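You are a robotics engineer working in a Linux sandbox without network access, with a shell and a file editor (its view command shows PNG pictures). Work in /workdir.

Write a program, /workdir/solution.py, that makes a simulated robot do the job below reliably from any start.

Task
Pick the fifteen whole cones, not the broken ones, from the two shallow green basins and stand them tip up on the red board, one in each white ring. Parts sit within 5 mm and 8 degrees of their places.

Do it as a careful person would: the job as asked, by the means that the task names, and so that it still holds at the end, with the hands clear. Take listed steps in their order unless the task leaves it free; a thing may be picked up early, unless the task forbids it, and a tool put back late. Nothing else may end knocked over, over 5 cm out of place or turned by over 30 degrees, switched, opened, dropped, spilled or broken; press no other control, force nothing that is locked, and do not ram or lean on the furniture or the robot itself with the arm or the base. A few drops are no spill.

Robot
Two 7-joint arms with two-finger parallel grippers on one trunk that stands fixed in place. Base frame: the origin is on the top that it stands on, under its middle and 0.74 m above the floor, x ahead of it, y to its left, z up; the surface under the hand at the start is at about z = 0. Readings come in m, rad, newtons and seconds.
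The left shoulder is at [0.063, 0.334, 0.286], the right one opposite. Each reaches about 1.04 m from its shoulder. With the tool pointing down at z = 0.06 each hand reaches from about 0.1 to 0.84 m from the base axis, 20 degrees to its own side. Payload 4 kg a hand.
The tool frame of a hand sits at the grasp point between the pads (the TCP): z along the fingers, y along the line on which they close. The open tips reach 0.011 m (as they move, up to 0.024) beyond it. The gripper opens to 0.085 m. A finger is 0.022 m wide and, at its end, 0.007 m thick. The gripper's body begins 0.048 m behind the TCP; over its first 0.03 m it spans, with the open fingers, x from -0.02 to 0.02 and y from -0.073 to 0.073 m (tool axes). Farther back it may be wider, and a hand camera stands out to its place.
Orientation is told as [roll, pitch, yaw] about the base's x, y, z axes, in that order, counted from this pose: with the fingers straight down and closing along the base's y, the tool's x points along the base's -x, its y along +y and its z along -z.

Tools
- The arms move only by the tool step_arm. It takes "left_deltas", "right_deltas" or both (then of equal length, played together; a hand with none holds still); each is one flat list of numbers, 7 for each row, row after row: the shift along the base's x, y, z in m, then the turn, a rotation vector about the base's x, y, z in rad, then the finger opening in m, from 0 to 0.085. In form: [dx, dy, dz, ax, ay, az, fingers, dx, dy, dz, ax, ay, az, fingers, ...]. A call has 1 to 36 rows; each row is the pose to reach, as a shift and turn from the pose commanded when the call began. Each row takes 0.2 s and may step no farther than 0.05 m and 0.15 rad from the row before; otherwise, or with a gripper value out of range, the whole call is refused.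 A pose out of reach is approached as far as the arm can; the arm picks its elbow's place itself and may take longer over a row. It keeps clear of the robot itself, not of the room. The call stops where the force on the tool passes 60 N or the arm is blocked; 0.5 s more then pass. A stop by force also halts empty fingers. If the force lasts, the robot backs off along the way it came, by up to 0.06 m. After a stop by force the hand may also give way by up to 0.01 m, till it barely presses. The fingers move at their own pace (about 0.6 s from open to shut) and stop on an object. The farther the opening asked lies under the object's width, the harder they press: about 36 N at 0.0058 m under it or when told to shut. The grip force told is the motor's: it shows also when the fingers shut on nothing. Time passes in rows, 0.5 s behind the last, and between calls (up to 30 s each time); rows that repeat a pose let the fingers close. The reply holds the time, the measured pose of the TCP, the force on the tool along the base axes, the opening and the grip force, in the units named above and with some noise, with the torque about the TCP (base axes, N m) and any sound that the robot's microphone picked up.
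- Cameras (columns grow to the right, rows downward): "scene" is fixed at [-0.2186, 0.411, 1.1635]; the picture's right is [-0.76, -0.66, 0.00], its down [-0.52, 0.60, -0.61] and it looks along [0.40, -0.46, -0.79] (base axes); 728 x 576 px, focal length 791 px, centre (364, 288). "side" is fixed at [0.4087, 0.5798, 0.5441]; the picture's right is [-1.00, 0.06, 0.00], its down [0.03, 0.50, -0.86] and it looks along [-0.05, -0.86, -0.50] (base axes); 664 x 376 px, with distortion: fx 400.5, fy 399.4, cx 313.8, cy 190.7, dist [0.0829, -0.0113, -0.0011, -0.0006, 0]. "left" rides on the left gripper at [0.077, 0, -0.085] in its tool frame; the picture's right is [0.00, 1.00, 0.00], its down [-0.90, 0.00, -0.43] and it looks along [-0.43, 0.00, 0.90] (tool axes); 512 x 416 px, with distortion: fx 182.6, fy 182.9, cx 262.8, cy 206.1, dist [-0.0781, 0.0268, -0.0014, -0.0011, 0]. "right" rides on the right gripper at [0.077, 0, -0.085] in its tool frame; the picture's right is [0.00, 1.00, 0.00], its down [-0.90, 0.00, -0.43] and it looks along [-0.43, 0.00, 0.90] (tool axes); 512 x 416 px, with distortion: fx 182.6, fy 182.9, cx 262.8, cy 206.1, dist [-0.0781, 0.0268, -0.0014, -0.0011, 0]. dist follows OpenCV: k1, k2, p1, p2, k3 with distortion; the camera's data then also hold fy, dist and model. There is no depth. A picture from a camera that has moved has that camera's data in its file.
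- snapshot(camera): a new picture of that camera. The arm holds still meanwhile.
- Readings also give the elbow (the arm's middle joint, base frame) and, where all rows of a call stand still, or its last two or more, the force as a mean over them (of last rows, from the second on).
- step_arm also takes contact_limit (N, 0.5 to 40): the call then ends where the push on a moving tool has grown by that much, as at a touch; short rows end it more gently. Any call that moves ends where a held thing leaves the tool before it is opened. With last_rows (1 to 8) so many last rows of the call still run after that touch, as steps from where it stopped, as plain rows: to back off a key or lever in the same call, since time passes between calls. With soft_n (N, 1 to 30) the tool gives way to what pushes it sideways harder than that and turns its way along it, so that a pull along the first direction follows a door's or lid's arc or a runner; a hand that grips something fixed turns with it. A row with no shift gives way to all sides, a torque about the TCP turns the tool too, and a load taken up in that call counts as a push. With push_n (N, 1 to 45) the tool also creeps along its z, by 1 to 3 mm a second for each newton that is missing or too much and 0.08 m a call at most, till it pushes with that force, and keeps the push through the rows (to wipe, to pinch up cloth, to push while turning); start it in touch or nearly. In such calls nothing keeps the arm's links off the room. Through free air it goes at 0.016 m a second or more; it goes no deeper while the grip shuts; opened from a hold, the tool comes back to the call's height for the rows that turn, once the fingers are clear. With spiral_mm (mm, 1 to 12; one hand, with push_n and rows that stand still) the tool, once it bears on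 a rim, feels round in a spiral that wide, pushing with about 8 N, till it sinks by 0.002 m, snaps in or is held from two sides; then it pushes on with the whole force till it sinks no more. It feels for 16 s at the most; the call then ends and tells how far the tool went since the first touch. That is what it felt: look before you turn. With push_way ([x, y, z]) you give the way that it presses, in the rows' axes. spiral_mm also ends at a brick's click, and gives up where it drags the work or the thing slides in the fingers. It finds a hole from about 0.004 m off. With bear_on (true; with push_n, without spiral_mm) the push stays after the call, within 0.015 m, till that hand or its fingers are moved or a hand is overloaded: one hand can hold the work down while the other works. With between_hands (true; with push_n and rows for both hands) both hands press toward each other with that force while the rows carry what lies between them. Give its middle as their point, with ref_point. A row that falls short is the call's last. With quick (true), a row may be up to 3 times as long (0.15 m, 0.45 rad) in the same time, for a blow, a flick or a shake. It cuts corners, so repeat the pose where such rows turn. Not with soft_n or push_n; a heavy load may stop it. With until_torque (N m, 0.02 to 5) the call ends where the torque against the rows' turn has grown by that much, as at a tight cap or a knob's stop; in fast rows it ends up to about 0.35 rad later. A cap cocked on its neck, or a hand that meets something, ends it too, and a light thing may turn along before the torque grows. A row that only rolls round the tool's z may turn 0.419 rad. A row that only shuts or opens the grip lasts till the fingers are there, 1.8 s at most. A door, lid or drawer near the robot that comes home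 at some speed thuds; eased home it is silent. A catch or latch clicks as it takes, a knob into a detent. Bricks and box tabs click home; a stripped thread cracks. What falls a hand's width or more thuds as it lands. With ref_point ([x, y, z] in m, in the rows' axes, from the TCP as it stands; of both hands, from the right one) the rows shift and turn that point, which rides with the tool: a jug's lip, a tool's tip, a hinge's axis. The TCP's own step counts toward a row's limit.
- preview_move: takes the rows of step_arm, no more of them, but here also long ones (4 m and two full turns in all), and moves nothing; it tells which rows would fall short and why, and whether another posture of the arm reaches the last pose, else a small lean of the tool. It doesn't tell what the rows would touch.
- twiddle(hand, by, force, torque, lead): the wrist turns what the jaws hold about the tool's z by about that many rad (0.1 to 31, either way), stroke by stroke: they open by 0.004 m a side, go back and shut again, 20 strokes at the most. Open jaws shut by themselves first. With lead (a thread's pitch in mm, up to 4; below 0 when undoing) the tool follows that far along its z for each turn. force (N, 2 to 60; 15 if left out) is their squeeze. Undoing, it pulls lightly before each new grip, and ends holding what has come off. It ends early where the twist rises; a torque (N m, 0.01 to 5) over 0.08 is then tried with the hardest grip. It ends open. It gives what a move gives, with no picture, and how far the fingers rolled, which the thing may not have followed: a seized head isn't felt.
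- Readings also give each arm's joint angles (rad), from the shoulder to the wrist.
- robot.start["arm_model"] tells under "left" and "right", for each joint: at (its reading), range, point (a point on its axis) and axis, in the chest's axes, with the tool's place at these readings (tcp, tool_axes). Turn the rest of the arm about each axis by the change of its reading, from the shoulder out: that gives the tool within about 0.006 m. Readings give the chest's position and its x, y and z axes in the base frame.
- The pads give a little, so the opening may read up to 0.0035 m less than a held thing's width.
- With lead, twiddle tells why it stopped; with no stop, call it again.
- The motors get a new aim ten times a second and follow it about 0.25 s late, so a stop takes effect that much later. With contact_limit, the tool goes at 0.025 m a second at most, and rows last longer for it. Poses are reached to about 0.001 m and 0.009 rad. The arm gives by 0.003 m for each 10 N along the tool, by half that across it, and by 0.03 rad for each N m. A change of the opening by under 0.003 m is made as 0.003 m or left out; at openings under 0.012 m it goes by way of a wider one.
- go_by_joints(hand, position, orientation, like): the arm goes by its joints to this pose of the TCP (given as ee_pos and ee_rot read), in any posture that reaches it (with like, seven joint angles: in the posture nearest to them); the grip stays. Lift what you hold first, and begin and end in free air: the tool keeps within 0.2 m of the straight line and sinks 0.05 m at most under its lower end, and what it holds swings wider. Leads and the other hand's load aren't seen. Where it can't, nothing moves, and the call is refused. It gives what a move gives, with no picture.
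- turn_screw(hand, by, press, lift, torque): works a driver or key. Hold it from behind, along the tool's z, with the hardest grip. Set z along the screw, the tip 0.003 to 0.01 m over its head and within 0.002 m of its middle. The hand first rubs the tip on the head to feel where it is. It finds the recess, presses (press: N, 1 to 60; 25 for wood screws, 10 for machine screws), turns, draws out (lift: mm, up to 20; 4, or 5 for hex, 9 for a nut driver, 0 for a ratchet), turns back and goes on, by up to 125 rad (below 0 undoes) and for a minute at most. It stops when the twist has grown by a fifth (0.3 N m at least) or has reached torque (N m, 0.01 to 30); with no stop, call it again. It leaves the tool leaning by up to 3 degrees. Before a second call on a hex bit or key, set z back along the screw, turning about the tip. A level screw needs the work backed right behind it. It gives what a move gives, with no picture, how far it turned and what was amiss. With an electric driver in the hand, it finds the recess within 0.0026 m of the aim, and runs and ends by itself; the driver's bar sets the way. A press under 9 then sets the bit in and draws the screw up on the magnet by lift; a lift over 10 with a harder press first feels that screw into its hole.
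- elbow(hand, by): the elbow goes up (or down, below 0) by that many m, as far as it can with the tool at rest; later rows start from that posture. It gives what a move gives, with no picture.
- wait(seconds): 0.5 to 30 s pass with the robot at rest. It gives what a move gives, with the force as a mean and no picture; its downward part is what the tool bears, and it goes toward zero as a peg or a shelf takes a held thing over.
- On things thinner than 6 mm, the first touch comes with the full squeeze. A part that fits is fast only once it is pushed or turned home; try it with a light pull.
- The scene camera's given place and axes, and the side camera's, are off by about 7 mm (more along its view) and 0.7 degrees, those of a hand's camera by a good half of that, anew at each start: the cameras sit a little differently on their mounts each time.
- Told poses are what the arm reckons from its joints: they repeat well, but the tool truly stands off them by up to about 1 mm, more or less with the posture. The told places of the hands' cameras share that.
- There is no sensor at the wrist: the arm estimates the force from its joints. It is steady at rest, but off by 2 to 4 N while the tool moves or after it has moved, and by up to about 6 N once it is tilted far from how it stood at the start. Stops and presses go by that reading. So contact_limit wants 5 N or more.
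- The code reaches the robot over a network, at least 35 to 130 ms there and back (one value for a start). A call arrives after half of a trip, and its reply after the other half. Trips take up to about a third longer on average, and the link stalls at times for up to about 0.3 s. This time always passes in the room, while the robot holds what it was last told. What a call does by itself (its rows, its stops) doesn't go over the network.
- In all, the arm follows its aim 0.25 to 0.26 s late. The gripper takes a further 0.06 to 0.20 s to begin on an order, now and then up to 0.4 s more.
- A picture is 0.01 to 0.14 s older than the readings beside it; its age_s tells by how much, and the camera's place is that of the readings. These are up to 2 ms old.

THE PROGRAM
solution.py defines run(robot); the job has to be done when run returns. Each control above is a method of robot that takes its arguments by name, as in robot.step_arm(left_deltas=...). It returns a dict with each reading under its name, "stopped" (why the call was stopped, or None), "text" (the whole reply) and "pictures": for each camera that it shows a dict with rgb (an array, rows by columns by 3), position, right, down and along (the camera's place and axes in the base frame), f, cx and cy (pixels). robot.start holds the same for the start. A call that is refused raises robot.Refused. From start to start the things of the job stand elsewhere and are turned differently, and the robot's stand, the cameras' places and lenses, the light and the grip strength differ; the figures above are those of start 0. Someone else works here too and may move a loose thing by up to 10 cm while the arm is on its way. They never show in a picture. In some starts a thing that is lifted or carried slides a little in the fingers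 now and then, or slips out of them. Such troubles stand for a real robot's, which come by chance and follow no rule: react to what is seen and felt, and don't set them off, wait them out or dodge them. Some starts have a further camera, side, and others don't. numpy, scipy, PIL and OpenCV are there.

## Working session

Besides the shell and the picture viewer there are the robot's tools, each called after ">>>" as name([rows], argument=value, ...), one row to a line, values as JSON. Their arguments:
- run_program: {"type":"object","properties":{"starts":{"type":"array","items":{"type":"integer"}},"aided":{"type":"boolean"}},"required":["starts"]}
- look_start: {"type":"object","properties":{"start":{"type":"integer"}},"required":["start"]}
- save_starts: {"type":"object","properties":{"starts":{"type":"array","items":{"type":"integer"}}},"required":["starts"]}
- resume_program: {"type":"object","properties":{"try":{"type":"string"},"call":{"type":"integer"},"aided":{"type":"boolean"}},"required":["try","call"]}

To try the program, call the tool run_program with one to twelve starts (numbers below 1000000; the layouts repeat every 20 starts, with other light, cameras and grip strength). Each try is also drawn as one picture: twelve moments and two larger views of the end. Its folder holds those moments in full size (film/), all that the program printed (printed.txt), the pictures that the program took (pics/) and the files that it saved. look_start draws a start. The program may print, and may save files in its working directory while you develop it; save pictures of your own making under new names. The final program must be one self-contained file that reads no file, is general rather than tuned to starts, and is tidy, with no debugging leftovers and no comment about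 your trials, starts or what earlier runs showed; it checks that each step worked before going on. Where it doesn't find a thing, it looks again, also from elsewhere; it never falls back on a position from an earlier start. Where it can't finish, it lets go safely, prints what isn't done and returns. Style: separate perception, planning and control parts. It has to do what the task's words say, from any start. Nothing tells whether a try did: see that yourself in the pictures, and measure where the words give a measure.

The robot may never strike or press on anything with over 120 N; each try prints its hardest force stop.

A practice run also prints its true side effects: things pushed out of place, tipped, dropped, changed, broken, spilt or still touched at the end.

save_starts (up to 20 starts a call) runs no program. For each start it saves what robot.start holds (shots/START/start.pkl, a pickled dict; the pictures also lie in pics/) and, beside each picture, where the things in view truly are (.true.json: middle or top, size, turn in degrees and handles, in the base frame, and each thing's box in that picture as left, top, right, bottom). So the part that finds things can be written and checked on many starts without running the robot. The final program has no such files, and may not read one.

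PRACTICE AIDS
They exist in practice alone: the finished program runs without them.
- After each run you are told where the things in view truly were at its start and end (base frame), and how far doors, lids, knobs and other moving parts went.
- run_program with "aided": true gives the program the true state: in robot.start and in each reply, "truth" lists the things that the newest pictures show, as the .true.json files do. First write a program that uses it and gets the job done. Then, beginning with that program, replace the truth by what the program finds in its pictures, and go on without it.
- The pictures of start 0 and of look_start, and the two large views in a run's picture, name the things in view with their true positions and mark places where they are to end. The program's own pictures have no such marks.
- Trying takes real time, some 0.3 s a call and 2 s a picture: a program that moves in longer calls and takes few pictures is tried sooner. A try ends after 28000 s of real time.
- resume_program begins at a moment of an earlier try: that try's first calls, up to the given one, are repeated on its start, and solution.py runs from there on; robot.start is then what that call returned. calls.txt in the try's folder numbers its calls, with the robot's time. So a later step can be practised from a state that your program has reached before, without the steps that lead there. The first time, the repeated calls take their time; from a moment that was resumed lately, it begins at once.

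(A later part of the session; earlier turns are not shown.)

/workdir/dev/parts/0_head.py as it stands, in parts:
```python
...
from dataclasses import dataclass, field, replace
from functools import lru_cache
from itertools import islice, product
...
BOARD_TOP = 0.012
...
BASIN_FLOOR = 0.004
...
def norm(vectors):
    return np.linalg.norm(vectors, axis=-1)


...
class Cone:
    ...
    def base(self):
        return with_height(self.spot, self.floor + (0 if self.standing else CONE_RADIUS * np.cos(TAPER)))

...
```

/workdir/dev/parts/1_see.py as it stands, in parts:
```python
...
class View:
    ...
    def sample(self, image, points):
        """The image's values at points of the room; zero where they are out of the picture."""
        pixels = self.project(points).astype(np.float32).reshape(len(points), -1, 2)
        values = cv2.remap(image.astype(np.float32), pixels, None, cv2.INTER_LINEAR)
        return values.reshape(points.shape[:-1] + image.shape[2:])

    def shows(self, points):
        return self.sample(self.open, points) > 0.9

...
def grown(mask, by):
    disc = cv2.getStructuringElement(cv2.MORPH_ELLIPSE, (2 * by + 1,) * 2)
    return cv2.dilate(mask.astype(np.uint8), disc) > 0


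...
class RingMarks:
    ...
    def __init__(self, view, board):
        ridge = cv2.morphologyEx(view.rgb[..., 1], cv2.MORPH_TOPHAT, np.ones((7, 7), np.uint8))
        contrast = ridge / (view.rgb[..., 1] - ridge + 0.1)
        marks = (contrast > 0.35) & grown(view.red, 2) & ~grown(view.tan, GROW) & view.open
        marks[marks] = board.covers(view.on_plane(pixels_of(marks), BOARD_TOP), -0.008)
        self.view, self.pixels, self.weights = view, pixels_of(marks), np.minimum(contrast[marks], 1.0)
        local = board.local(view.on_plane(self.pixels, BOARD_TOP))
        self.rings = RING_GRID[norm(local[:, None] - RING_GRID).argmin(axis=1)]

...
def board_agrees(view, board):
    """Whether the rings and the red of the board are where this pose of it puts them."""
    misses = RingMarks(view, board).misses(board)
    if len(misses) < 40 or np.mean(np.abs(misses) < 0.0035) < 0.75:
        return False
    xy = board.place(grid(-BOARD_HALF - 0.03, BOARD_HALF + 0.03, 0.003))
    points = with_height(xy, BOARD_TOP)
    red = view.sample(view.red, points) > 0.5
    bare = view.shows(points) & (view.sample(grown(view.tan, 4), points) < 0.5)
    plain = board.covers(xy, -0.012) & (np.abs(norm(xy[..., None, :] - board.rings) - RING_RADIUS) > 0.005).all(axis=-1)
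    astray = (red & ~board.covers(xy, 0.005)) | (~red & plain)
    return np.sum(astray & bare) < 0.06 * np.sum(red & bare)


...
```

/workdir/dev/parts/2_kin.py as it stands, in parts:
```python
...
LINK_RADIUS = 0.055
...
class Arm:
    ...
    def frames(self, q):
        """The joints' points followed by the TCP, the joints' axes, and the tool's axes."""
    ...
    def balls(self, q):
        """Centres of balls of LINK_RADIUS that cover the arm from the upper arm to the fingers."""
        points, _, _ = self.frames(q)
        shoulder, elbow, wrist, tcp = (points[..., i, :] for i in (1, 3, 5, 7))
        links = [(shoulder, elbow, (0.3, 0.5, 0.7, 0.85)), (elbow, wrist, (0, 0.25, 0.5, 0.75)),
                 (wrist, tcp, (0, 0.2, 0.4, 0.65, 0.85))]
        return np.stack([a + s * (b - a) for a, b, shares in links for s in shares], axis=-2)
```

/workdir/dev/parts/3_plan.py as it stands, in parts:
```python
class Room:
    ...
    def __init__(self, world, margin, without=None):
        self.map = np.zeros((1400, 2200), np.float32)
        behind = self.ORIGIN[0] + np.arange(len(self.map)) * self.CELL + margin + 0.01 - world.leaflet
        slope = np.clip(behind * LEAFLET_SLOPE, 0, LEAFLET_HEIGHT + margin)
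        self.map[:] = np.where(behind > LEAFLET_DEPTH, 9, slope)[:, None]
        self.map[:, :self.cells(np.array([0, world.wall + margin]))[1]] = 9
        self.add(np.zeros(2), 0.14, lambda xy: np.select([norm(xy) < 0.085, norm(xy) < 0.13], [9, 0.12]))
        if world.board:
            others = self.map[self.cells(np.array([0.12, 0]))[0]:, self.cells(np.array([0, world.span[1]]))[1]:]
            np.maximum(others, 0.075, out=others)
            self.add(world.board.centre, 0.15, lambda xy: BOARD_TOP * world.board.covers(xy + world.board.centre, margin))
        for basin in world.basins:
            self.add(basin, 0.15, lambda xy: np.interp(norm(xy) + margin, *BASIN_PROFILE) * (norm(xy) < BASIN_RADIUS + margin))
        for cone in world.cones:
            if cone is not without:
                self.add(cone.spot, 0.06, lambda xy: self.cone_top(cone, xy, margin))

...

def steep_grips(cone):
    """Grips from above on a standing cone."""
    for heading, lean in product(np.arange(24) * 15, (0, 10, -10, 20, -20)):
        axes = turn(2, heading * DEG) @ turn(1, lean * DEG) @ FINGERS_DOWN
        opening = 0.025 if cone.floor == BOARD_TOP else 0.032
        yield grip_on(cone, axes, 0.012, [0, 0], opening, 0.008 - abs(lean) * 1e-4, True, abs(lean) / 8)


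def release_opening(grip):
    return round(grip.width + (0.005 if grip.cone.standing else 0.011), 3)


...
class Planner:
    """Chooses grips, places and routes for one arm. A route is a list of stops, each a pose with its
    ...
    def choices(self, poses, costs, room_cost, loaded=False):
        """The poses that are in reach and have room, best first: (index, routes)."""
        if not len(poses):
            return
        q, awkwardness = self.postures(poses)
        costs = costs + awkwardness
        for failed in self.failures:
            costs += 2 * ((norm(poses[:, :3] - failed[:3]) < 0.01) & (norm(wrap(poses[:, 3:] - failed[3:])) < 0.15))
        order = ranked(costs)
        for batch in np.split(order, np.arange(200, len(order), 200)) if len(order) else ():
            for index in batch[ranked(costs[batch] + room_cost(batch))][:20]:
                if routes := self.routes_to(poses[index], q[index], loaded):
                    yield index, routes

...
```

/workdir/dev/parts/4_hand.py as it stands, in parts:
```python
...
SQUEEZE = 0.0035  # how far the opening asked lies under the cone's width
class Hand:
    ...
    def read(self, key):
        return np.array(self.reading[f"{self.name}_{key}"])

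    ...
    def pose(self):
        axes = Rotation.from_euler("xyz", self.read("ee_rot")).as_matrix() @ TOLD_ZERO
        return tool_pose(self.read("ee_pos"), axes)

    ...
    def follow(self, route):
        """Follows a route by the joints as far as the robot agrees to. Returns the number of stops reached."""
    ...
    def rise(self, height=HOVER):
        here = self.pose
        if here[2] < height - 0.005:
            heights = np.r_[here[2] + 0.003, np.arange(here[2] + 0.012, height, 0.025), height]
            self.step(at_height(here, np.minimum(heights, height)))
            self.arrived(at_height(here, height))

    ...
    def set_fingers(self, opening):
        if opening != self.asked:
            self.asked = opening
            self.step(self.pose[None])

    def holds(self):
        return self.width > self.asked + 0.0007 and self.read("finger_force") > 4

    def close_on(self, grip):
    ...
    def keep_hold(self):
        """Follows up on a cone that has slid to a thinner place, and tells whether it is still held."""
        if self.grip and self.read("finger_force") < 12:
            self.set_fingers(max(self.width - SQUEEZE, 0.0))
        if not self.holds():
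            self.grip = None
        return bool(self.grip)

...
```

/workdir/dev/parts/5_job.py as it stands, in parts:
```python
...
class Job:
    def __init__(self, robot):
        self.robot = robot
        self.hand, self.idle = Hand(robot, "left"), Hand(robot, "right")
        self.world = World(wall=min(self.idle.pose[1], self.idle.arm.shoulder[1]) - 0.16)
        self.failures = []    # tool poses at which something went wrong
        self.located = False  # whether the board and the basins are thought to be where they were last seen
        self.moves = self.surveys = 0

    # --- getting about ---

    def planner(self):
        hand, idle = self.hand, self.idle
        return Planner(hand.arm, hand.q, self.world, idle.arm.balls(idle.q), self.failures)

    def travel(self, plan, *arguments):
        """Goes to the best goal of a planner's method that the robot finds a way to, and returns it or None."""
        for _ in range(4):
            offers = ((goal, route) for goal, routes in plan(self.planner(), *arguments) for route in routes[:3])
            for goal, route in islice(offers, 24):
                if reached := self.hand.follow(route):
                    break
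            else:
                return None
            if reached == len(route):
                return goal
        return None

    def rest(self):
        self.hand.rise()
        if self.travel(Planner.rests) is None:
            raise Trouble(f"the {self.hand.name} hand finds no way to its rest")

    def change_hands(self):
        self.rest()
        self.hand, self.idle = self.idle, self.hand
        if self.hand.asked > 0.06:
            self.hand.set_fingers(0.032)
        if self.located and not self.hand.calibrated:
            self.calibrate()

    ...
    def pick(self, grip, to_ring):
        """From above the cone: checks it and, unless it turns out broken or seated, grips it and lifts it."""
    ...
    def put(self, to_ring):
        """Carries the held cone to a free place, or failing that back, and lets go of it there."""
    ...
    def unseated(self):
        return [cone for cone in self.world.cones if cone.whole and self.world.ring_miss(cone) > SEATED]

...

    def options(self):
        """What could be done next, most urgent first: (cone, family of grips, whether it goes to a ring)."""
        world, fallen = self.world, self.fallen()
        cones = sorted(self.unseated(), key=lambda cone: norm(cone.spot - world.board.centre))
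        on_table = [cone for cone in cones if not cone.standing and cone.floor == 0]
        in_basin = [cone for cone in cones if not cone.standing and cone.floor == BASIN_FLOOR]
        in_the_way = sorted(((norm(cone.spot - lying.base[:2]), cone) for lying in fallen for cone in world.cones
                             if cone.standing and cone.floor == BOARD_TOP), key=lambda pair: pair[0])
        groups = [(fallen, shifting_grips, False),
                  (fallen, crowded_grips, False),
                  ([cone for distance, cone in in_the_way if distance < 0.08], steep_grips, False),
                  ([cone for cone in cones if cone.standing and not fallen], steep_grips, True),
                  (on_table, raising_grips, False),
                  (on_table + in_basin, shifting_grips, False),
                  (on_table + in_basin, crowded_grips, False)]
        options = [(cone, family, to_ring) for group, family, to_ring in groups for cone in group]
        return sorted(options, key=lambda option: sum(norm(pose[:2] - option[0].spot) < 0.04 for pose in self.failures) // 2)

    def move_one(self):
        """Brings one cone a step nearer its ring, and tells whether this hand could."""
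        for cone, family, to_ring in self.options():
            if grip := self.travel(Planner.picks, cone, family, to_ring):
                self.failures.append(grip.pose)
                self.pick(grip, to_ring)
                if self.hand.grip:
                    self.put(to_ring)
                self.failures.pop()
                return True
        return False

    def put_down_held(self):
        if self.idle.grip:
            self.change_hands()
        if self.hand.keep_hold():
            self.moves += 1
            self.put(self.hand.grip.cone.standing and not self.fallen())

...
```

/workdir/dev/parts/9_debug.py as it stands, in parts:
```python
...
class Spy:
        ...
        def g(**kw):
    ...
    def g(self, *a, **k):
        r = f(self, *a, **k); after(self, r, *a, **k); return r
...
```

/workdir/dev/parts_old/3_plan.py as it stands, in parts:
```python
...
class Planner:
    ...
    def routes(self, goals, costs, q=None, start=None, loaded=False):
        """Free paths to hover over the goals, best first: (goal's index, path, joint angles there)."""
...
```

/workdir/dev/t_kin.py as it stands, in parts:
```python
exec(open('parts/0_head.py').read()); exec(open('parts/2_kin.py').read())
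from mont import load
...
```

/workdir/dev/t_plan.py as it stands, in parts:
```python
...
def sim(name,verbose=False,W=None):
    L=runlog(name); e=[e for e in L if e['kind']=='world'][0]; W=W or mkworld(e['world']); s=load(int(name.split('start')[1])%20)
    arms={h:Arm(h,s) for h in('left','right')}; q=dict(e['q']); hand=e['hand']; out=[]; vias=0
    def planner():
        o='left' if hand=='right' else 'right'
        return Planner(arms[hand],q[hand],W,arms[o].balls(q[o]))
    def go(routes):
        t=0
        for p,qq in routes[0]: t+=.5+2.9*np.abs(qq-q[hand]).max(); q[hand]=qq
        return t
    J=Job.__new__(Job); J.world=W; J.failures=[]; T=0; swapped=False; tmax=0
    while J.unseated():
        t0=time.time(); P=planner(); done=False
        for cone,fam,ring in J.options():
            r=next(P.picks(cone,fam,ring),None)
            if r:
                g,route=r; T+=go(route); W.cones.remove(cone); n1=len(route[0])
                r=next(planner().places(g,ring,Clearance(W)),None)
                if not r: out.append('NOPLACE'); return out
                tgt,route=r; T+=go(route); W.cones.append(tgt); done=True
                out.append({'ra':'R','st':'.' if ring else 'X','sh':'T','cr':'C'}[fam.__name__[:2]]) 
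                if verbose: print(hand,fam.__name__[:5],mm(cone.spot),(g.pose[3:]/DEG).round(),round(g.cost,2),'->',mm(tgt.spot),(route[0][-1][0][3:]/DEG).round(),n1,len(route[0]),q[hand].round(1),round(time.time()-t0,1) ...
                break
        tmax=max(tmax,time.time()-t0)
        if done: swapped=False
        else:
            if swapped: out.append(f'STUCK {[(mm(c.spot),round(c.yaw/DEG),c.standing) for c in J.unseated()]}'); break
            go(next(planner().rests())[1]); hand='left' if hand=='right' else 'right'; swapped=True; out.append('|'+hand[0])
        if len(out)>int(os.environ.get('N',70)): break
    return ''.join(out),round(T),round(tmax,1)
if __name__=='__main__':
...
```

View /workdir/dev/sheet.png

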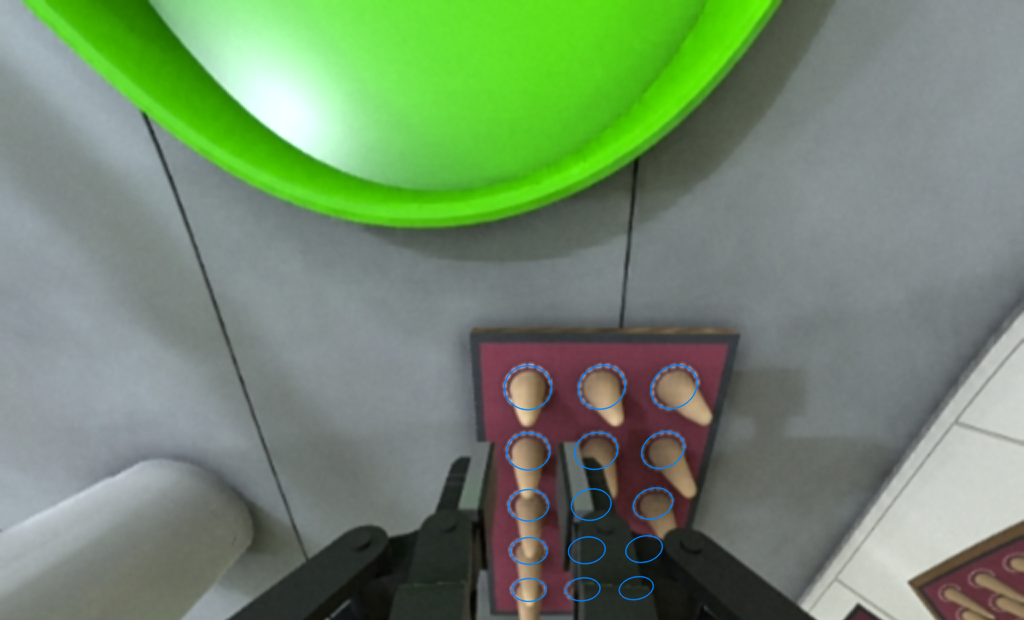

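```bash
cd /workdir/dev/parts; python3 - <<'E'
def sub(f,a,b):
    s=open(f).read(); assert s.count(a)==1,(f,a,s.count(a)); open(f,'w').write(s.replace(a,b))
sub('1_see.py',"~grown(view.tan, GROW) & view.open\n","~grown(view.tan, 2) & ~grown(~view.open, 4)\n")
sub('1_see.py',"if len(misses) < 40 or np.mean(np.abs(misses) < 0.0035) < 0.75:","if len(misses) < 30 or np.mean(np.abs(misses) < 0.0035) < 0.7:")
sub('1_see.py',"bare = view.shows(points) & (view.sample(grown(view.tan, 4), points) < 0.5)","bare = view.sample(~grown(view.tan | ~view.open, 4), points) > 0.5")
sub('2_kin.py','''        """Centres of balls of LINK_RADIUS that cover the arm from the upper arm to the fingers."""
        points, _, _ = self.frames(q)
''','''        """Centres of balls of LINK_RADIUS that cover the arm from the upper arm to the fingers, and the camera."""
        points, _, tool = self.frames(q)
''')
sub('2_kin.py','''        return np.stack([a + s * (b - a) for a, b, shares in links for s in shares], axis=-2)
''','''        camera = tcp + tool @ [0.055, 0, -0.12]
        return np.stack([a + s * (b - a) for a, b, shares in links for s in shares] + [camera], axis=-2)
''')
sub('3_plan.py',"np.select([norm(xy) < 0.085, norm(xy) < 0.13], [9, 0.12])","np.select([norm(xy) < 0.07, norm(xy) < 0.095], [9, 0.125])")
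sub('3_plan.py','''def steep_grips(cone):
    """Grips from above on a standing cone."""
    for heading, lean in product(np.arange(24) * 15, (0, 10, -10, 20, -20)):
''','''def steep_grips(cone, lean):
    """Grips from above on a standing cone, from all sides."""
    for heading in np.arange(24) * 15:
''')
sub('3_plan.py',"0.008 - abs(lean) * 1e-4, True, abs(lean) / 8)","0.008 - abs(lean) * 1e-4, True, 0.0)")
sub('3_plan.py','''def release_opening(''','''STEEP_FAMILIES = [partial(steep_grips, lean=lean) for lean in (0, -10, 10, -20, 20, -28, 28)]


def release_opening(''')
sub('0_head.py',"import lru_cache","import lru_cache, partial")
sub('3_plan.py',"(norm(poses[:, :3] - failed[:3]) < 0.01)","(norm(poses[:, :2] - failed[:2]) < 0.01)")
sub('4_hand.py','''        return self.width > self.asked + 0.0007 and self.read("finger_force") > 4
''','''        squeeze = self.width - self.asked
        return squeeze > 0.002 or (squeeze > 0.0005 and self.read("finger_force") > 1.5)
''')
sub('4_hand.py','''        if self.grip and self.read("finger_force") < 12:
            self.set_fingers(max(self.width - SQUEEZE, 0.0))
''','''        if self.grip and self.holds() and self.width - self.asked < SQUEEZE / 2:
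            self.set_fingers(max(self.asked - SQUEEZE, 0.0))
''')
s=open('5_job.py').read()
a=s.index('    def planner('); b=s.index('    def rest(')
s=s[:a]+'''    def travel(self, plan, *arguments):
        """Goes to the best goal of a planner's method that the robot finds a way to, and returns it or None."""
        hand, idle, shunned = self.hand, self.idle, list(self.failures)
        for _ in range(4):
            planner = Planner(hand.arm, hand.q, self.world, idle.arm.balls(idle.q), shunned)
            offers = ((goal, route) for goal, routes in plan(planner, *arguments) for route in routes[:3])
            reached = None
            for goal, route in islice(offers, 18):
                if reached := hand.follow(route):
                    break
            if reached is None:
                return None
            if reached == len(route):
                return goal
            shunned.append(route[-1][0])
            if not reached:
                hand.rise(hand.pose[2] + 0.05)
        return None

'''+s[b:]
a=s.index('    def options('); b=s.index('    def put_down_held(')
s=s[:a]+'''    def options(self):
        """What could be done next, most urgent first: (cone, family of grips, whether it goes to a ring)."""
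        world, fallen = self.world, self.fallen()
        cones = sorted(self.unseated(), key=lambda cone: norm(cone.spot - world.board.centre))
        standing = [cone for cone in cones if cone.standing and not fallen]
        on_table = [cone for cone in cones if not cone.standing and cone.floor == 0]
        in_basin = [cone for cone in cones if not cone.standing and cone.floor == BASIN_FLOOR]
        to_shift = on_table * (self.shuffles < 2) + in_basin

        def crowding(cone):
            return min((norm(cone.spot - lying.base[:2]) for lying in fallen), default=np.inf)

        in_the_way = sorted((cone for cone in world.cones if cone.standing and cone.floor == BOARD_TOP
                             and crowding(cone) < 0.08), key=crowding)
        groups = [(fallen, [shifting_grips, crowded_grips], False), (in_the_way, STEEP_FAMILIES, False),
                  (standing, STEEP_FAMILIES, True), (on_table, [raising_grips], False),
                  (to_shift, [shifting_grips], False), (to_shift, [crowded_grips], False)]
        options = [(cone, family, to_ring) for group, families, to_ring in groups for cone in group for family in families]
        return sorted(options, key=lambda option: sum(norm(pose[:2] - option[0].spot) < 0.04 for pose in self.failures) // 2)

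    def move_one(self):
        """Brings one cone a step nearer its ring, and tells whether this hand could."""
        for cone, family, to_ring in self.options():
            if grip := self.travel(Planner.picks, cone, family, to_ring):
                self.shuffles = 0 if grip.upright else self.shuffles + (cone.floor == 0)
                self.failures.append(grip.pose)
                self.pick(grip, to_ring)
                if self.hand.grip:
                    self.put(to_ring)
                self.failures.pop()
                return True
        return False

'''+s[b:]
s=s.replace('''        self.moves = self.surveys = 0
''','''        self.shuffles = 0     # cones that this hand has shifted about the table since it last stood one up
        self.moves = self.surveys = 0
''')
s=s.replace('''        self.hand, self.idle = self.idle, self.hand
''','''        self.hand, self.idle, self.shuffles = self.idle, self.hand, 0
''')
open('5_job.py','w').write(s)
E
cd ..; python3 - <<'E'
s=open('t_plan.py').read()
s=s.replace("J.failures=[];","J.failures=[]; J.shuffles=0;")
s=s.replace("[fam.__name__[:2]])","[getattr(fam,'__name__','st')[:2]].replace('.',{0:'.',10:'1',20:'2',28:'3'}[abs(getattr(fam,'keywords',{}).get('lean',0))]))\n                J.shuffles=0 if g.upright else J.shuffles+(cone.floor==0)")
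s=s.replace("fam.__name__[:5]","out[-1]").replace("swapped=True;","swapped=True; J.shuffles=0;")
s=s.replace("return ''.join(out),","return ''.join(out).replace('TR.','.'),")
open('t_plan.py','w').write(s)
E
(python3 t_plan.py 014_start32 014_start35 014_start37 014_start33 014_start31 014_start39 014_start44 008_start25 008_start27 > /tmp/a.txt 2>&1 &) ; python3 t_plan.py 014_start34 014_start38 014_start36 014_start43 013_start41 014_start42 008_start26 008_start29 010_start28; sleep 20; cat /tmp/a.txt
```

```text
014_start34 ('.......TR1TR1TR1TR1TR1TR1TR1TR1', 451, 0.9) 26
014_start38 ('.......TR1TR1TR1TR1TR1TR1TR1TR1', 476, 0.9) 26
014_start36 ('..............TR1', 451, 1.3) 33
014_start43 ('.............TR1|lTTT|rTR1', 466, 5.6) 57
013_start41 ('..............|l.', 415, 1.6) 38
014_start42 ('...............', 400, 1.5) 36
008_start26 ('.............TR1TR1', 516, 0.9) 27
014_start32 ('.............TR1TR1', 450, 1.3) 36
014_start35 ('......TR1TR1TR1TR1TR1TR1TR1TR1TR1', 448, 0.9) 26
014_start37 ('.......TR1TR1TR1TR1TR1TR1TR1TR1', 483, 0.9) 26
014_start33 ('..............TR1', 450, 1.1) 32
014_start31 ('.............TR1TR1', 444, 1.1) 29
014_start39 ('...............', 407, 1.7) 40
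014_start44 ('..............TR1', 482, 1.4) 30
008_start25 ('.............TR1TR1', 461, 2.1) 33Traceback (most recent call last):
  File "/workdir/dev/t_plan.py", line 36, in <module>
    for n in sys.argv[1:]: t=time.time(); print(n,sim(n,len(sys.argv)==2),round(time.time()-t),flush=True)
                                                  ~~~^^^^^^^^^^^^^^^^^^^^
  File "/workdir/dev/t_plan.py", line 5, in sim
    L=runlog(name); e=[e for e in L if e['kind']=='world'][0]; W=W or mkworld(e['world']); s=load(int(name.split('start')[1])%20)
                      ~~~~~~~~~~~~~~~~~~~~~~~~~~~~~~~~~~~~^^^
IndexError: list index out of range
```

```bash
cd /workdir; cat dev/build.sh; wc -l dev/parts/*; cat dev/parts/0_head.py
```

```text
#!/bin/bash
cd /workdir/dev/parts
cat [0-8]*.py > /workdir/solution.py
if [ -n "$1" ]; then sed "s/@MODE@/$1/" 9_debug.py >> /workdir/solution.py; fi
python3 -m py_compile /workdir/solution.py && rm -rf /workdir/__pycache__; wc -l /workdir/solution.py
  216 dev/parts/0_head.py
  373 dev/parts/1_see.py
   93 dev/parts/2_kin.py
  337 dev/parts/3_plan.py
  116 dev/parts/4_hand.py
  323 dev/parts/5_job.py
   76 dev/parts/9_debug.py
 1534 total
"""Stand the whole cones from the two basins tip up in the rings of the red board.

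A lying cone is gripped with the hand leaning over its tip, swung upright and stood on a free
spot of the table. It is then gripped again from above and set into its ring. A cone that the
leaning hand can't take as it lies is first laid down in a better way. Every step starts from
what the cameras show, and is checked by camera, grip and touch.

A tool pose is [x, y, z, heading, roll, pitch]: the heading is the compass direction of the
hand's camera side, and a positive pitch leans the wrist over that side.
"""
from copy import copy
from dataclasses import dataclass, field, replace
from functools import lru_cache, partial
from itertools import islice, product

import cv2
import numpy as np
from scipy.optimize import least_squares
from scipy.spatial.transform import Rotation

# =============================================================================================
# The things and the hand (m, rad)
# =============================================================================================

DEG = np.pi / 180
UP = np.array([0.0, 0.0, 1.0])

CONE_COUNT = 15
CONE_LENGTH = 0.042
STUMP_LENGTH = 0.024
CONE_RADIUS = 0.0095
TAPER = 9 * DEG

BOARD_HALF = np.array([0.11, 0.07])
BOARD_TOP = 0.012
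RING_RADIUS = 0.0127
RING_GRID = 0.04 * np.array([(i, j) for i in range(-2, 3) for j in range(-1, 2)])

BASIN_RADIUS = 0.1405
BASIN_HEIGHT = 0.043
BASIN_FLOOR = 0.004
BASIN_PROFILE = ([0.119, 0.130], [BASIN_FLOOR, BASIN_HEIGHT])  # radii and heights of the inner wall

LEAFLET_HEIGHT = 0.265
LEAFLET_DEPTH = 0.19
LEAFLET_SLOPE = 2.0

PAD_END = 0.024
PAD_HALF = 0.011
FINGER_TIP = 0.0075
FINGERS_DOWN = np.diag([1.0, -1.0, -1.0])  # tool axes at zero heading, roll and pitch
TOLD_ZERO = np.diag([-1.0, 1.0, -1.0])     # tool axes where the readings say [0, 0, 0]


class Trouble(Exception):
    """A step didn't go as planned, so the things have to be looked at again."""


def wrap(angle):
    return (angle + np.pi) % (2 * np.pi) - np.pi


def direction(angle):
    return np.stack([np.cos(angle), np.sin(angle)], axis=-1)


def turn(axis, angle):
    """Rotation matrices about one of the base axes (0, 1 or 2)."""
    angle = np.asarray(angle, float)
    i, j = (axis + 1) % 3, (axis + 2) % 3
    matrix = np.zeros(angle.shape + (3, 3))
    matrix[..., axis, axis] = 1
    matrix[..., i, i] = matrix[..., j, j] = np.cos(angle)
    matrix[..., j, i] = np.sin(angle)
    matrix[..., i, j] = -np.sin(angle)
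    return matrix


def tool_axes(pose):
    """The tool's x, y and z axes as columns."""
    return turn(2, pose[..., 3]) @ turn(0, pose[..., 4]) @ turn(1, pose[..., 5]) @ FINGERS_DOWN


def tool_pose(position, axes):
    m = axes @ FINGERS_DOWN
    angles = [np.arctan2(-m[..., 0, 1], m[..., 1, 1]), np.arcsin(np.clip(m[..., 2, 1], -1, 1)),
              np.arctan2(-m[..., 2, 0], m[..., 2, 2])]
    return np.concatenate([position, np.stack(angles, axis=-1)], axis=-1)


def raised(pose, by):
    return pose + np.multiply.outer(by, [0, 0, 1, 0, 0, 0])


def at_height(pose, z):
    return raised(pose, z - pose[..., 2])


def with_height(xy, z):
    return np.concatenate([xy, np.broadcast_to(z, np.shape(xy)[:-1])[..., None]], axis=-1)


def norm(vectors):
    return np.linalg.norm(vectors, axis=-1)


def dot(a, b):
    return (a * b).sum(axis=-1)


def ranked(costs):
    """The indices of the finite costs, lowest first."""
    return np.argsort(costs)[:np.isfinite(costs).sum()]


def grid(low, high, step):
    return np.stack(np.meshgrid(*(np.arange(a, b, step) for a, b in zip(low, high)), indexing="ij"), -1)


@dataclass(eq=False)
class Cone:
    """A cone at rest. The spot is under the middle of its base; a lying one points along its yaw."""
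    spot: np.ndarray
    floor: float
    standing: bool
    yaw: float = 0.0
    whole: bool = True

    @property
    def length(self):
        return CONE_LENGTH if self.whole else STUMP_LENGTH

    @property
    def axes(self):
        """The cone's own axes as columns; the first runs from its base to its tip."""
        return turn(2, self.yaw) @ turn(1, -np.pi / 2 if self.standing else TAPER)

    @property
    def base(self):
        return with_height(self.spot, self.floor + (0 if self.standing else CONE_RADIUS * np.cos(TAPER)))

    @property
    def middle(self):
        return self.base + self.axes[..., 0] * self.length / 2

    def hull(self):
        return self.base + cone_hull(self.length) @ self.axes.T


def cone_radius(along):
    return CONE_RADIUS - along * np.tan(TAPER)


def cone_hull(length):
    """Points on the two rims of a cone, in its own axes."""
    circle = direction(np.arange(20) * np.pi / 10)
    return np.vstack([np.column_stack([np.full(20, s), cone_radius(s) * circle]) for s in (0, length)])


@dataclass
class Board:
    centre: np.ndarray
    yaw: float

    def place(self, local):
        return self.centre + local @ turn(2, self.yaw)[:2, :2].T

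    def local(self, xy):
        return (xy - self.centre) @ turn(2, self.yaw)[:2, :2]

    def along_rows(self, xy):
        """How far along a row of rings, and how far toward the back row, these places are."""
        return (self.local(xy) * [1, -np.sign(np.sin(self.yaw))]).T

    def corners(self, margin=0.0):
        return self.place((BOARD_HALF + margin) * [(1, 1), (-1, 1), (-1, -1), (1, -1)])

    def covers(self, xy, margin=0.0):
        return (np.abs(self.local(xy)) < BOARD_HALF + margin).all(axis=-1)

    @property
    def rings(self):
        return self.place(RING_GRID)


@dataclass
class World:
    """What is known of the table. Until they are seen, the leaflet and the side wall are taken as near."""
    board: Board = None
    basins: list = field(default_factory=list)
    cones: list = field(default_factory=list)
    leaflet: float = 0.45  # x of its foot
    wall: float = -0.5     # y up to which the room is known to be free on the right

    def basin_at(self, xy):
        return next((basin for basin in self.basins if norm(xy - basin) < BASIN_RADIUS), None)

    def floor_at(self, xy):
        if self.basin_at(xy) is not None:
            return BASIN_FLOOR
        return BOARD_TOP if self.board.covers(xy) else 0.0

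    @property
    def span(self):
        """The stretch of y that belongs to this job."""
        middles = [basin[1] for basin in self.basins] + [self.board.centre[1]]
        return min(middles) - BASIN_RADIUS - 0.05, max(middles) + BASIN_RADIUS + 0.04

    def in_job_area(self, xy):
        x, y = xy[..., 0], xy[..., 1]
        inside = (x > 0.05) & (x < self.leaflet - 0.005) & (y > self.span[0]) & (y < self.span[1])
        return np.any([inside] + [norm(xy - basin) < BASIN_RADIUS for basin in self.basins], axis=0)

    def ring_miss(self, cone):
        """How far a cone stands from the middle of the nearest ring."""
        return norm(self.board.rings - cone.spot).min() if cone.standing else np.inf
```

```bash
cd /workdir; cat dev/parts/5_job.py
```

```text
# =============================================================================================
# The job: look, choose the next cone, move it, and check the result
# =============================================================================================

SEATED = 0.003  # a standing cone this near the middle of a ring is left alone
MOST_MOVES = 130
MOST_SURVEYS = 40
ALL_ROUND = np.arange(12) * 30 * DEG
SIDEWAYS = np.array([70, 90, 110, -70, -90, -110]) * DEG


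class Job:
    def __init__(self, robot):
        self.robot = robot
        self.hand, self.idle = Hand(robot, "left"), Hand(robot, "right")
        self.world = World(wall=min(self.idle.pose[1], self.idle.arm.shoulder[1]) - 0.16)
        self.failures = []    # tool poses at which something went wrong
        self.located = False  # whether the board and the basins are thought to be where they were last seen
        self.shuffles = 0     # cones that this hand has shifted about the table since it last stood one up
        self.moves = self.surveys = 0

    # --- getting about ---

    def travel(self, plan, *arguments):
        """Goes to the best goal of a planner's method that the robot finds a way to, and returns it or None."""
        hand, idle, shunned = self.hand, self.idle, list(self.failures)
        for _ in range(4):
            planner = Planner(hand.arm, hand.q, self.world, idle.arm.balls(idle.q), shunned)
            offers = ((goal, route) for goal, routes in plan(planner, *arguments) for route in routes[:3])
            reached = None
            for goal, route in islice(offers, 18):
                if reached := hand.follow(route):
                    break
            if reached is None:
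                return None
            if reached == len(route):
                return goal
            shunned.append(route[-1][0])
            if not reached:
                hand.rise(hand.pose[2] + 0.05)
        return None

    def rest(self):
        self.hand.rise()
        if self.travel(Planner.rests) is None:
            raise Trouble(f"the {self.hand.name} hand finds no way to its rest")

    def change_hands(self):
        self.rest()
        self.hand, self.idle, self.shuffles = self.idle, self.hand, 0
        if self.hand.asked > 0.06:
            self.hand.set_fingers(0.032)
        if self.located and not self.hand.calibrated:
            self.calibrate()

    # --- looking ---

    def view_of(self, target, distance, headings):
        """A picture of the target from above, or None if the hand can't get there."""
        if self.travel(Planner.looks, np.array(target), distance, headings) is None:
            return None
        return self.hand.look()

    def views_of(self, target, headings=ALL_ROUND, baseline=0.0):
        """Two pictures of the target from different places, by whichever hand can take them, or none."""
        for last in (False, True):
            views = [self.view_of(target + shift * direction(baseline), 0.28, headings) for shift in (-0.04, 0.04)]
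            if all(views):
                return views
            if not last:
                self.change_hands()
        return []

    def search(self):
        """Looks along the table from high up until the board and both basins have been seen."""
        if self.hand.name != "right":
            self.change_hands()
        world, board, basins = self.world, None, []
        middle = world.board.centre[1] if world.board else -0.2
        for shift in (0, -0.15, 0.15, -0.3, 0.3, 0.45):
            view = self.view_of((0.32, middle + shift), 0.38, np.array([0, 0.3, -0.3, np.pi]))
            if not view:
                continue
            if not board and (board := find_board(view)):
                self.hand.grey = table_grey(view, board)
            basins += [new for new in find_basins(view) if all(norm(new - old) > BASIN_RADIUS for old in basins)]
            if board and len(basins) >= 2:
                world.board, world.basins = board, sorted(basins, key=lambda basin: norm(basin - board.centre))[:2]
                world.wall = min(world.wall, min(basin[1] for basin in world.basins) - 0.21)
                self.located = True
                return
        raise Trouble("the board and the two basins can't all be seen")

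    def lose_track(self, what):
        self.located = False
        raise Trouble(f"{what} isn't where it was")

    def calibrate(self):
        """Finds how the camera sits on the hand, from pictures of the rings taken from several sides."""
        centre, views = self.world.board.centre, []
        line = centre - self.hand.arm.shoulder[:2]
        for turned, shift, distance in ((90, 0.04, 0.3), (90, -0.03, 0.26), (0, 0, 0.24), (-90, -0.03, 0.26), (-90, 0.04, 0.3)):
            heading = np.arctan2(line[1], line[0]) + turned * DEG
            view = self.view_of(centre + (shift, 0), distance, heading + np.array([0, 0.3, -0.3]))
            if view and self.hand.grey is None:
                self.hand.grey = table_grey(view, self.world.board)
            views += [view] if view else []
        result = fit_mount(views, self.hand.mount)
        if not result:
            self.lose_track("the board")
        self.world.board, self.hand.mount = result
        self.hand.calibrated = True

    def track_board(self, views, leeway):
        board = fit_board(views, self.world.board) if views else None
        if not board or norm(board.centre - self.world.board.centre) > leeway:
            self.lose_track("the board")
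        if not all(board_agrees(view, board) for view in views):
            self.lose_track("the board")
        self.world.board = board

    def survey(self):
        """Looks closely at the board and the basins, and finds all cones in and around them."""
        world = self.world
        if not self.located:
            self.search()
        if not self.hand.calibrated:
            self.calibrate()
        views = self.views_of(world.board.centre, SIDEWAYS)
        self.track_board(views, 0.015)
        world.leaflet = find_leaflet(views, world.board)
        areas = [(world.board.centre, views)]
        for index in np.argsort([norm(basin - self.hand.arm.shoulder[:2]) for basin in world.basins]):
            views = self.views_of(world.basins[index], baseline=self.surveys * 50 * DEG)
            rims = [rim for view in views for rim in find_basins(view) if norm(rim - world.basins[index]) < 0.05]
            if len(rims) < 2 or norm(rims[0] - rims[-1]) > 0.006:
                self.lose_track("a basin")
            world.basins[index] = np.mean(rims, axis=0)
            areas.append((world.basins[index], views))
        world.cones = []
        for centre, views in areas:
            self.add_cones(views, centre)

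    def add_cones(self, views, centre):
        """Adds the cones that these pictures show round the centre, leaving far basins to other pictures."""
        world = self.world

        def wanted(xy):
            elsewhere = [norm(xy - basin) < BASIN_RADIUS * (norm(basin - centre) > 0.15) for basin in world.basins]
            return world.in_job_area(xy) & (norm(xy - centre) < 0.22) & ~np.any(elsewhere, axis=0)

        silhouettes = Silhouettes(views, world)
        silhouettes.cones = list(world.cones)
        world.cones += silhouettes.discover(wanted)

    def find_strays(self):
        """Looks over the rest of the table for as long as whole cones are missing."""
        world = self.world
        places = list(product((0.18, world.leaflet - 0.1), np.linspace(world.span[0] + 0.08, world.span[1] - 0.08, 5)))
        while places and sum(cone.whole for cone in world.cones) < CONE_COUNT:
            place = np.array(places.pop(norm(places - self.hand.pose[:2]).argmin()))
            self.add_cones(self.views_of(place), place)

    def recheck(self, cone, doubted=False):
        """Takes a picture and checks that the cone and the things round it are as they were thought to be.
        Returns the cone as this picture shows it."""
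        world, view, spot = self.world, self.hand.look(), cone.middle[:2]
        if cone.floor == BOARD_TOP:
            self.track_board([view], 0.004)
        silhouettes = Silhouettes([view], world)
        found = silhouettes.confirm([other for other in world.cones if norm(other.middle[:2] - spot) < 0.11])
        seen = found[cone]
        if not seen or any(new and norm(new.middle - old.middle) > 0.007 and norm(old.middle[:2] - spot) < 0.06
                           for old, new in found.items()):
            raise Trouble("a cone isn't where it should be")
        if doubted:
            seen = silhouettes.identify(seen)
        if silhouettes.discover(lambda xy: world.in_job_area(xy) & (norm(xy - spot) < 0.05)):
            raise Trouble("a cone has turned up where there was none")
        return seen

    # --- moving cones ---

    def update(self, old, new):
        self.world.cones[:] = [cone for cone in self.world.cones if cone is not old] + ([new] if new else [])

    def pick(self, grip, to_ring):
        """From above the cone: checks it and, unless it turns out broken or seated, grips it and lifts it."""
        hand, cone = self.hand, grip.cone
        hand.set_fingers(grip.opening)
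        seen = self.recheck(cone, doubted=cone.floor == BASIN_FLOOR)
        if not seen.whole or (to_ring and self.world.ring_miss(seen) < SEATED):
            self.update(cone, seen)
            return
        if cone.standing:
            grip = replace(grip, cone=seen, pose=grip.pose_for(seen))
        self.moves += 1
        if hand.sink(grip.pose) > 0.002:
            raise Trouble("the hand met something on its way down to the cone")
        hand.close_on(grip)
        self.update(cone, None)
        hand.rise()

    def put(self, to_ring):
        """Carries the held cone to a free place, or failing that back, and lets go of it there."""
        hand, world, grip = self.hand, self.world, self.hand.grip
        target = hand.keep_hold() and self.travel(Planner.places, grip, to_ring, Clearance(world))
        if hand.keep_hold() and not target:
            self.failures.append(grip.pose)
            target, to_ring = self.travel(Planner.way_back, grip), False
        if not hand.keep_hold():
            raise Trouble("the cone has slipped out of the fingers")
        if not target:
            raise Trouble("there is no way to a place for the cone")
        if to_ring:
            self.track_board([hand.look()], 0.004)
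            target.spot = min(world.board.rings, key=lambda ring: norm(ring - target.spot))
        if hand.sink(grip.pose_for(target), beyond=0.002) > 0.012:
            raise Trouble("the hand met something on its way down with the cone")
        hand.release()
        self.update(None, target)
        hand.rise()
        if target.standing == grip.cone.standing:
            self.update(target, self.recheck(target))

    def unseated(self):
        return [cone for cone in self.world.cones if cone.whole and self.world.ring_miss(cone) > SEATED]

    def seated(self):
        return sum(cone.whole for cone in self.world.cones) - len(self.unseated())

    def fallen(self):
        """The cones that lie on the board or against it. No ring is filled while there are any."""
        return [cone for cone in self.unseated() if not cone.standing and self.world.board.covers(cone.middle[:2], 0.005)]

    def options(self):
        """What could be done next, most urgent first: (cone, family of grips, whether it goes to a ring)."""
        world, fallen = self.world, self.fallen()
        cones = sorted(self.unseated(), key=lambda cone: norm(cone.spot - world.board.centre))
        standing = [cone for cone in cones if cone.standing and not fallen]
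        on_table = [cone for cone in cones if not cone.standing and cone.floor == 0]
        in_basin = [cone for cone in cones if not cone.standing and cone.floor == BASIN_FLOOR]
        to_shift = on_table * (self.shuffles < 2) + in_basin

        def crowding(cone):
            return min((norm(cone.spot - lying.base[:2]) for lying in fallen), default=np.inf)

        in_the_way = sorted((cone for cone in world.cones if cone.standing and cone.floor == BOARD_TOP
                             and crowding(cone) < 0.08), key=crowding)
        groups = [(fallen, [shifting_grips, crowded_grips], False), (in_the_way, STEEP_FAMILIES, False),
                  (standing, STEEP_FAMILIES, True), (on_table, [raising_grips], False),
                  (to_shift, [shifting_grips], False), (to_shift, [crowded_grips], False)]
        options = [(cone, family, to_ring) for group, families, to_ring in groups for cone in group for family in families]
        return sorted(options, key=lambda option: sum(norm(pose[:2] - option[0].spot) < 0.04 for pose in self.failures) // 2)

    def move_one(self):
        """Brings one cone a step nearer its ring, and tells whether this hand could."""
        for cone, family, to_ring in self.options():
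            if grip := self.travel(Planner.picks, cone, family, to_ring):
                self.shuffles = 0 if grip.upright else self.shuffles + (cone.floor == 0)
                self.failures.append(grip.pose)
                self.pick(grip, to_ring)
                if self.hand.grip:
                    self.put(to_ring)
                self.failures.pop()
                return True
        return False

    def put_down_held(self):
        if self.idle.grip:
            self.change_hands()
        if self.hand.keep_hold():
            self.moves += 1
            self.put(self.hand.grip.cone.standing and not self.fallen())

    def move_all(self):
        """Moves cones for as long as either hand can."""
        while self.unseated() and self.seated() < CONE_COUNT and self.moves < MOST_MOVES:
            if not self.move_one():
                self.change_hands()
                if not self.move_one():
                    return

    def work(self):
        """Surveys and moves by turns, until a survey shows the job done or three have led to no move."""
        in_vain = 0
        for self.surveys in range(MOST_SURVEYS):
            before = self.moves
            try:
                self.hand.keep_hold()
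                self.hand.rise()
                self.survey()
                if self.hand.grip or self.idle.grip:
                    self.put_down_held()
                self.find_strays()
                self.move_all()
            except Trouble as trouble:
                print(f"Looking again: {trouble}.")
                continue
            in_vain = 0 if self.moves > before else in_vain + 1
            if in_vain >= (1 if self.seated() >= CONE_COUNT else 3):
                return

    def finish(self):
        """Lets go of what is still held, clears the hand away and tells how the job stands."""
        for step in (self.put_down_held, self.rest):
            try:
                step()
            except Trouble as trouble:
                print(f"Finishing: {trouble}.")
        seated = self.seated() if self.world.board else 0
        if seated >= CONE_COUNT:
            print(f"Done: all {CONE_COUNT} whole cones stand in their rings.")
        else:
            print(f"Not done: {CONE_COUNT - seated} of the {CONE_COUNT} rings still lack a well-seated cone.")


def run(robot):
    job = Job(robot)
    job.work()
    job.finish()
```

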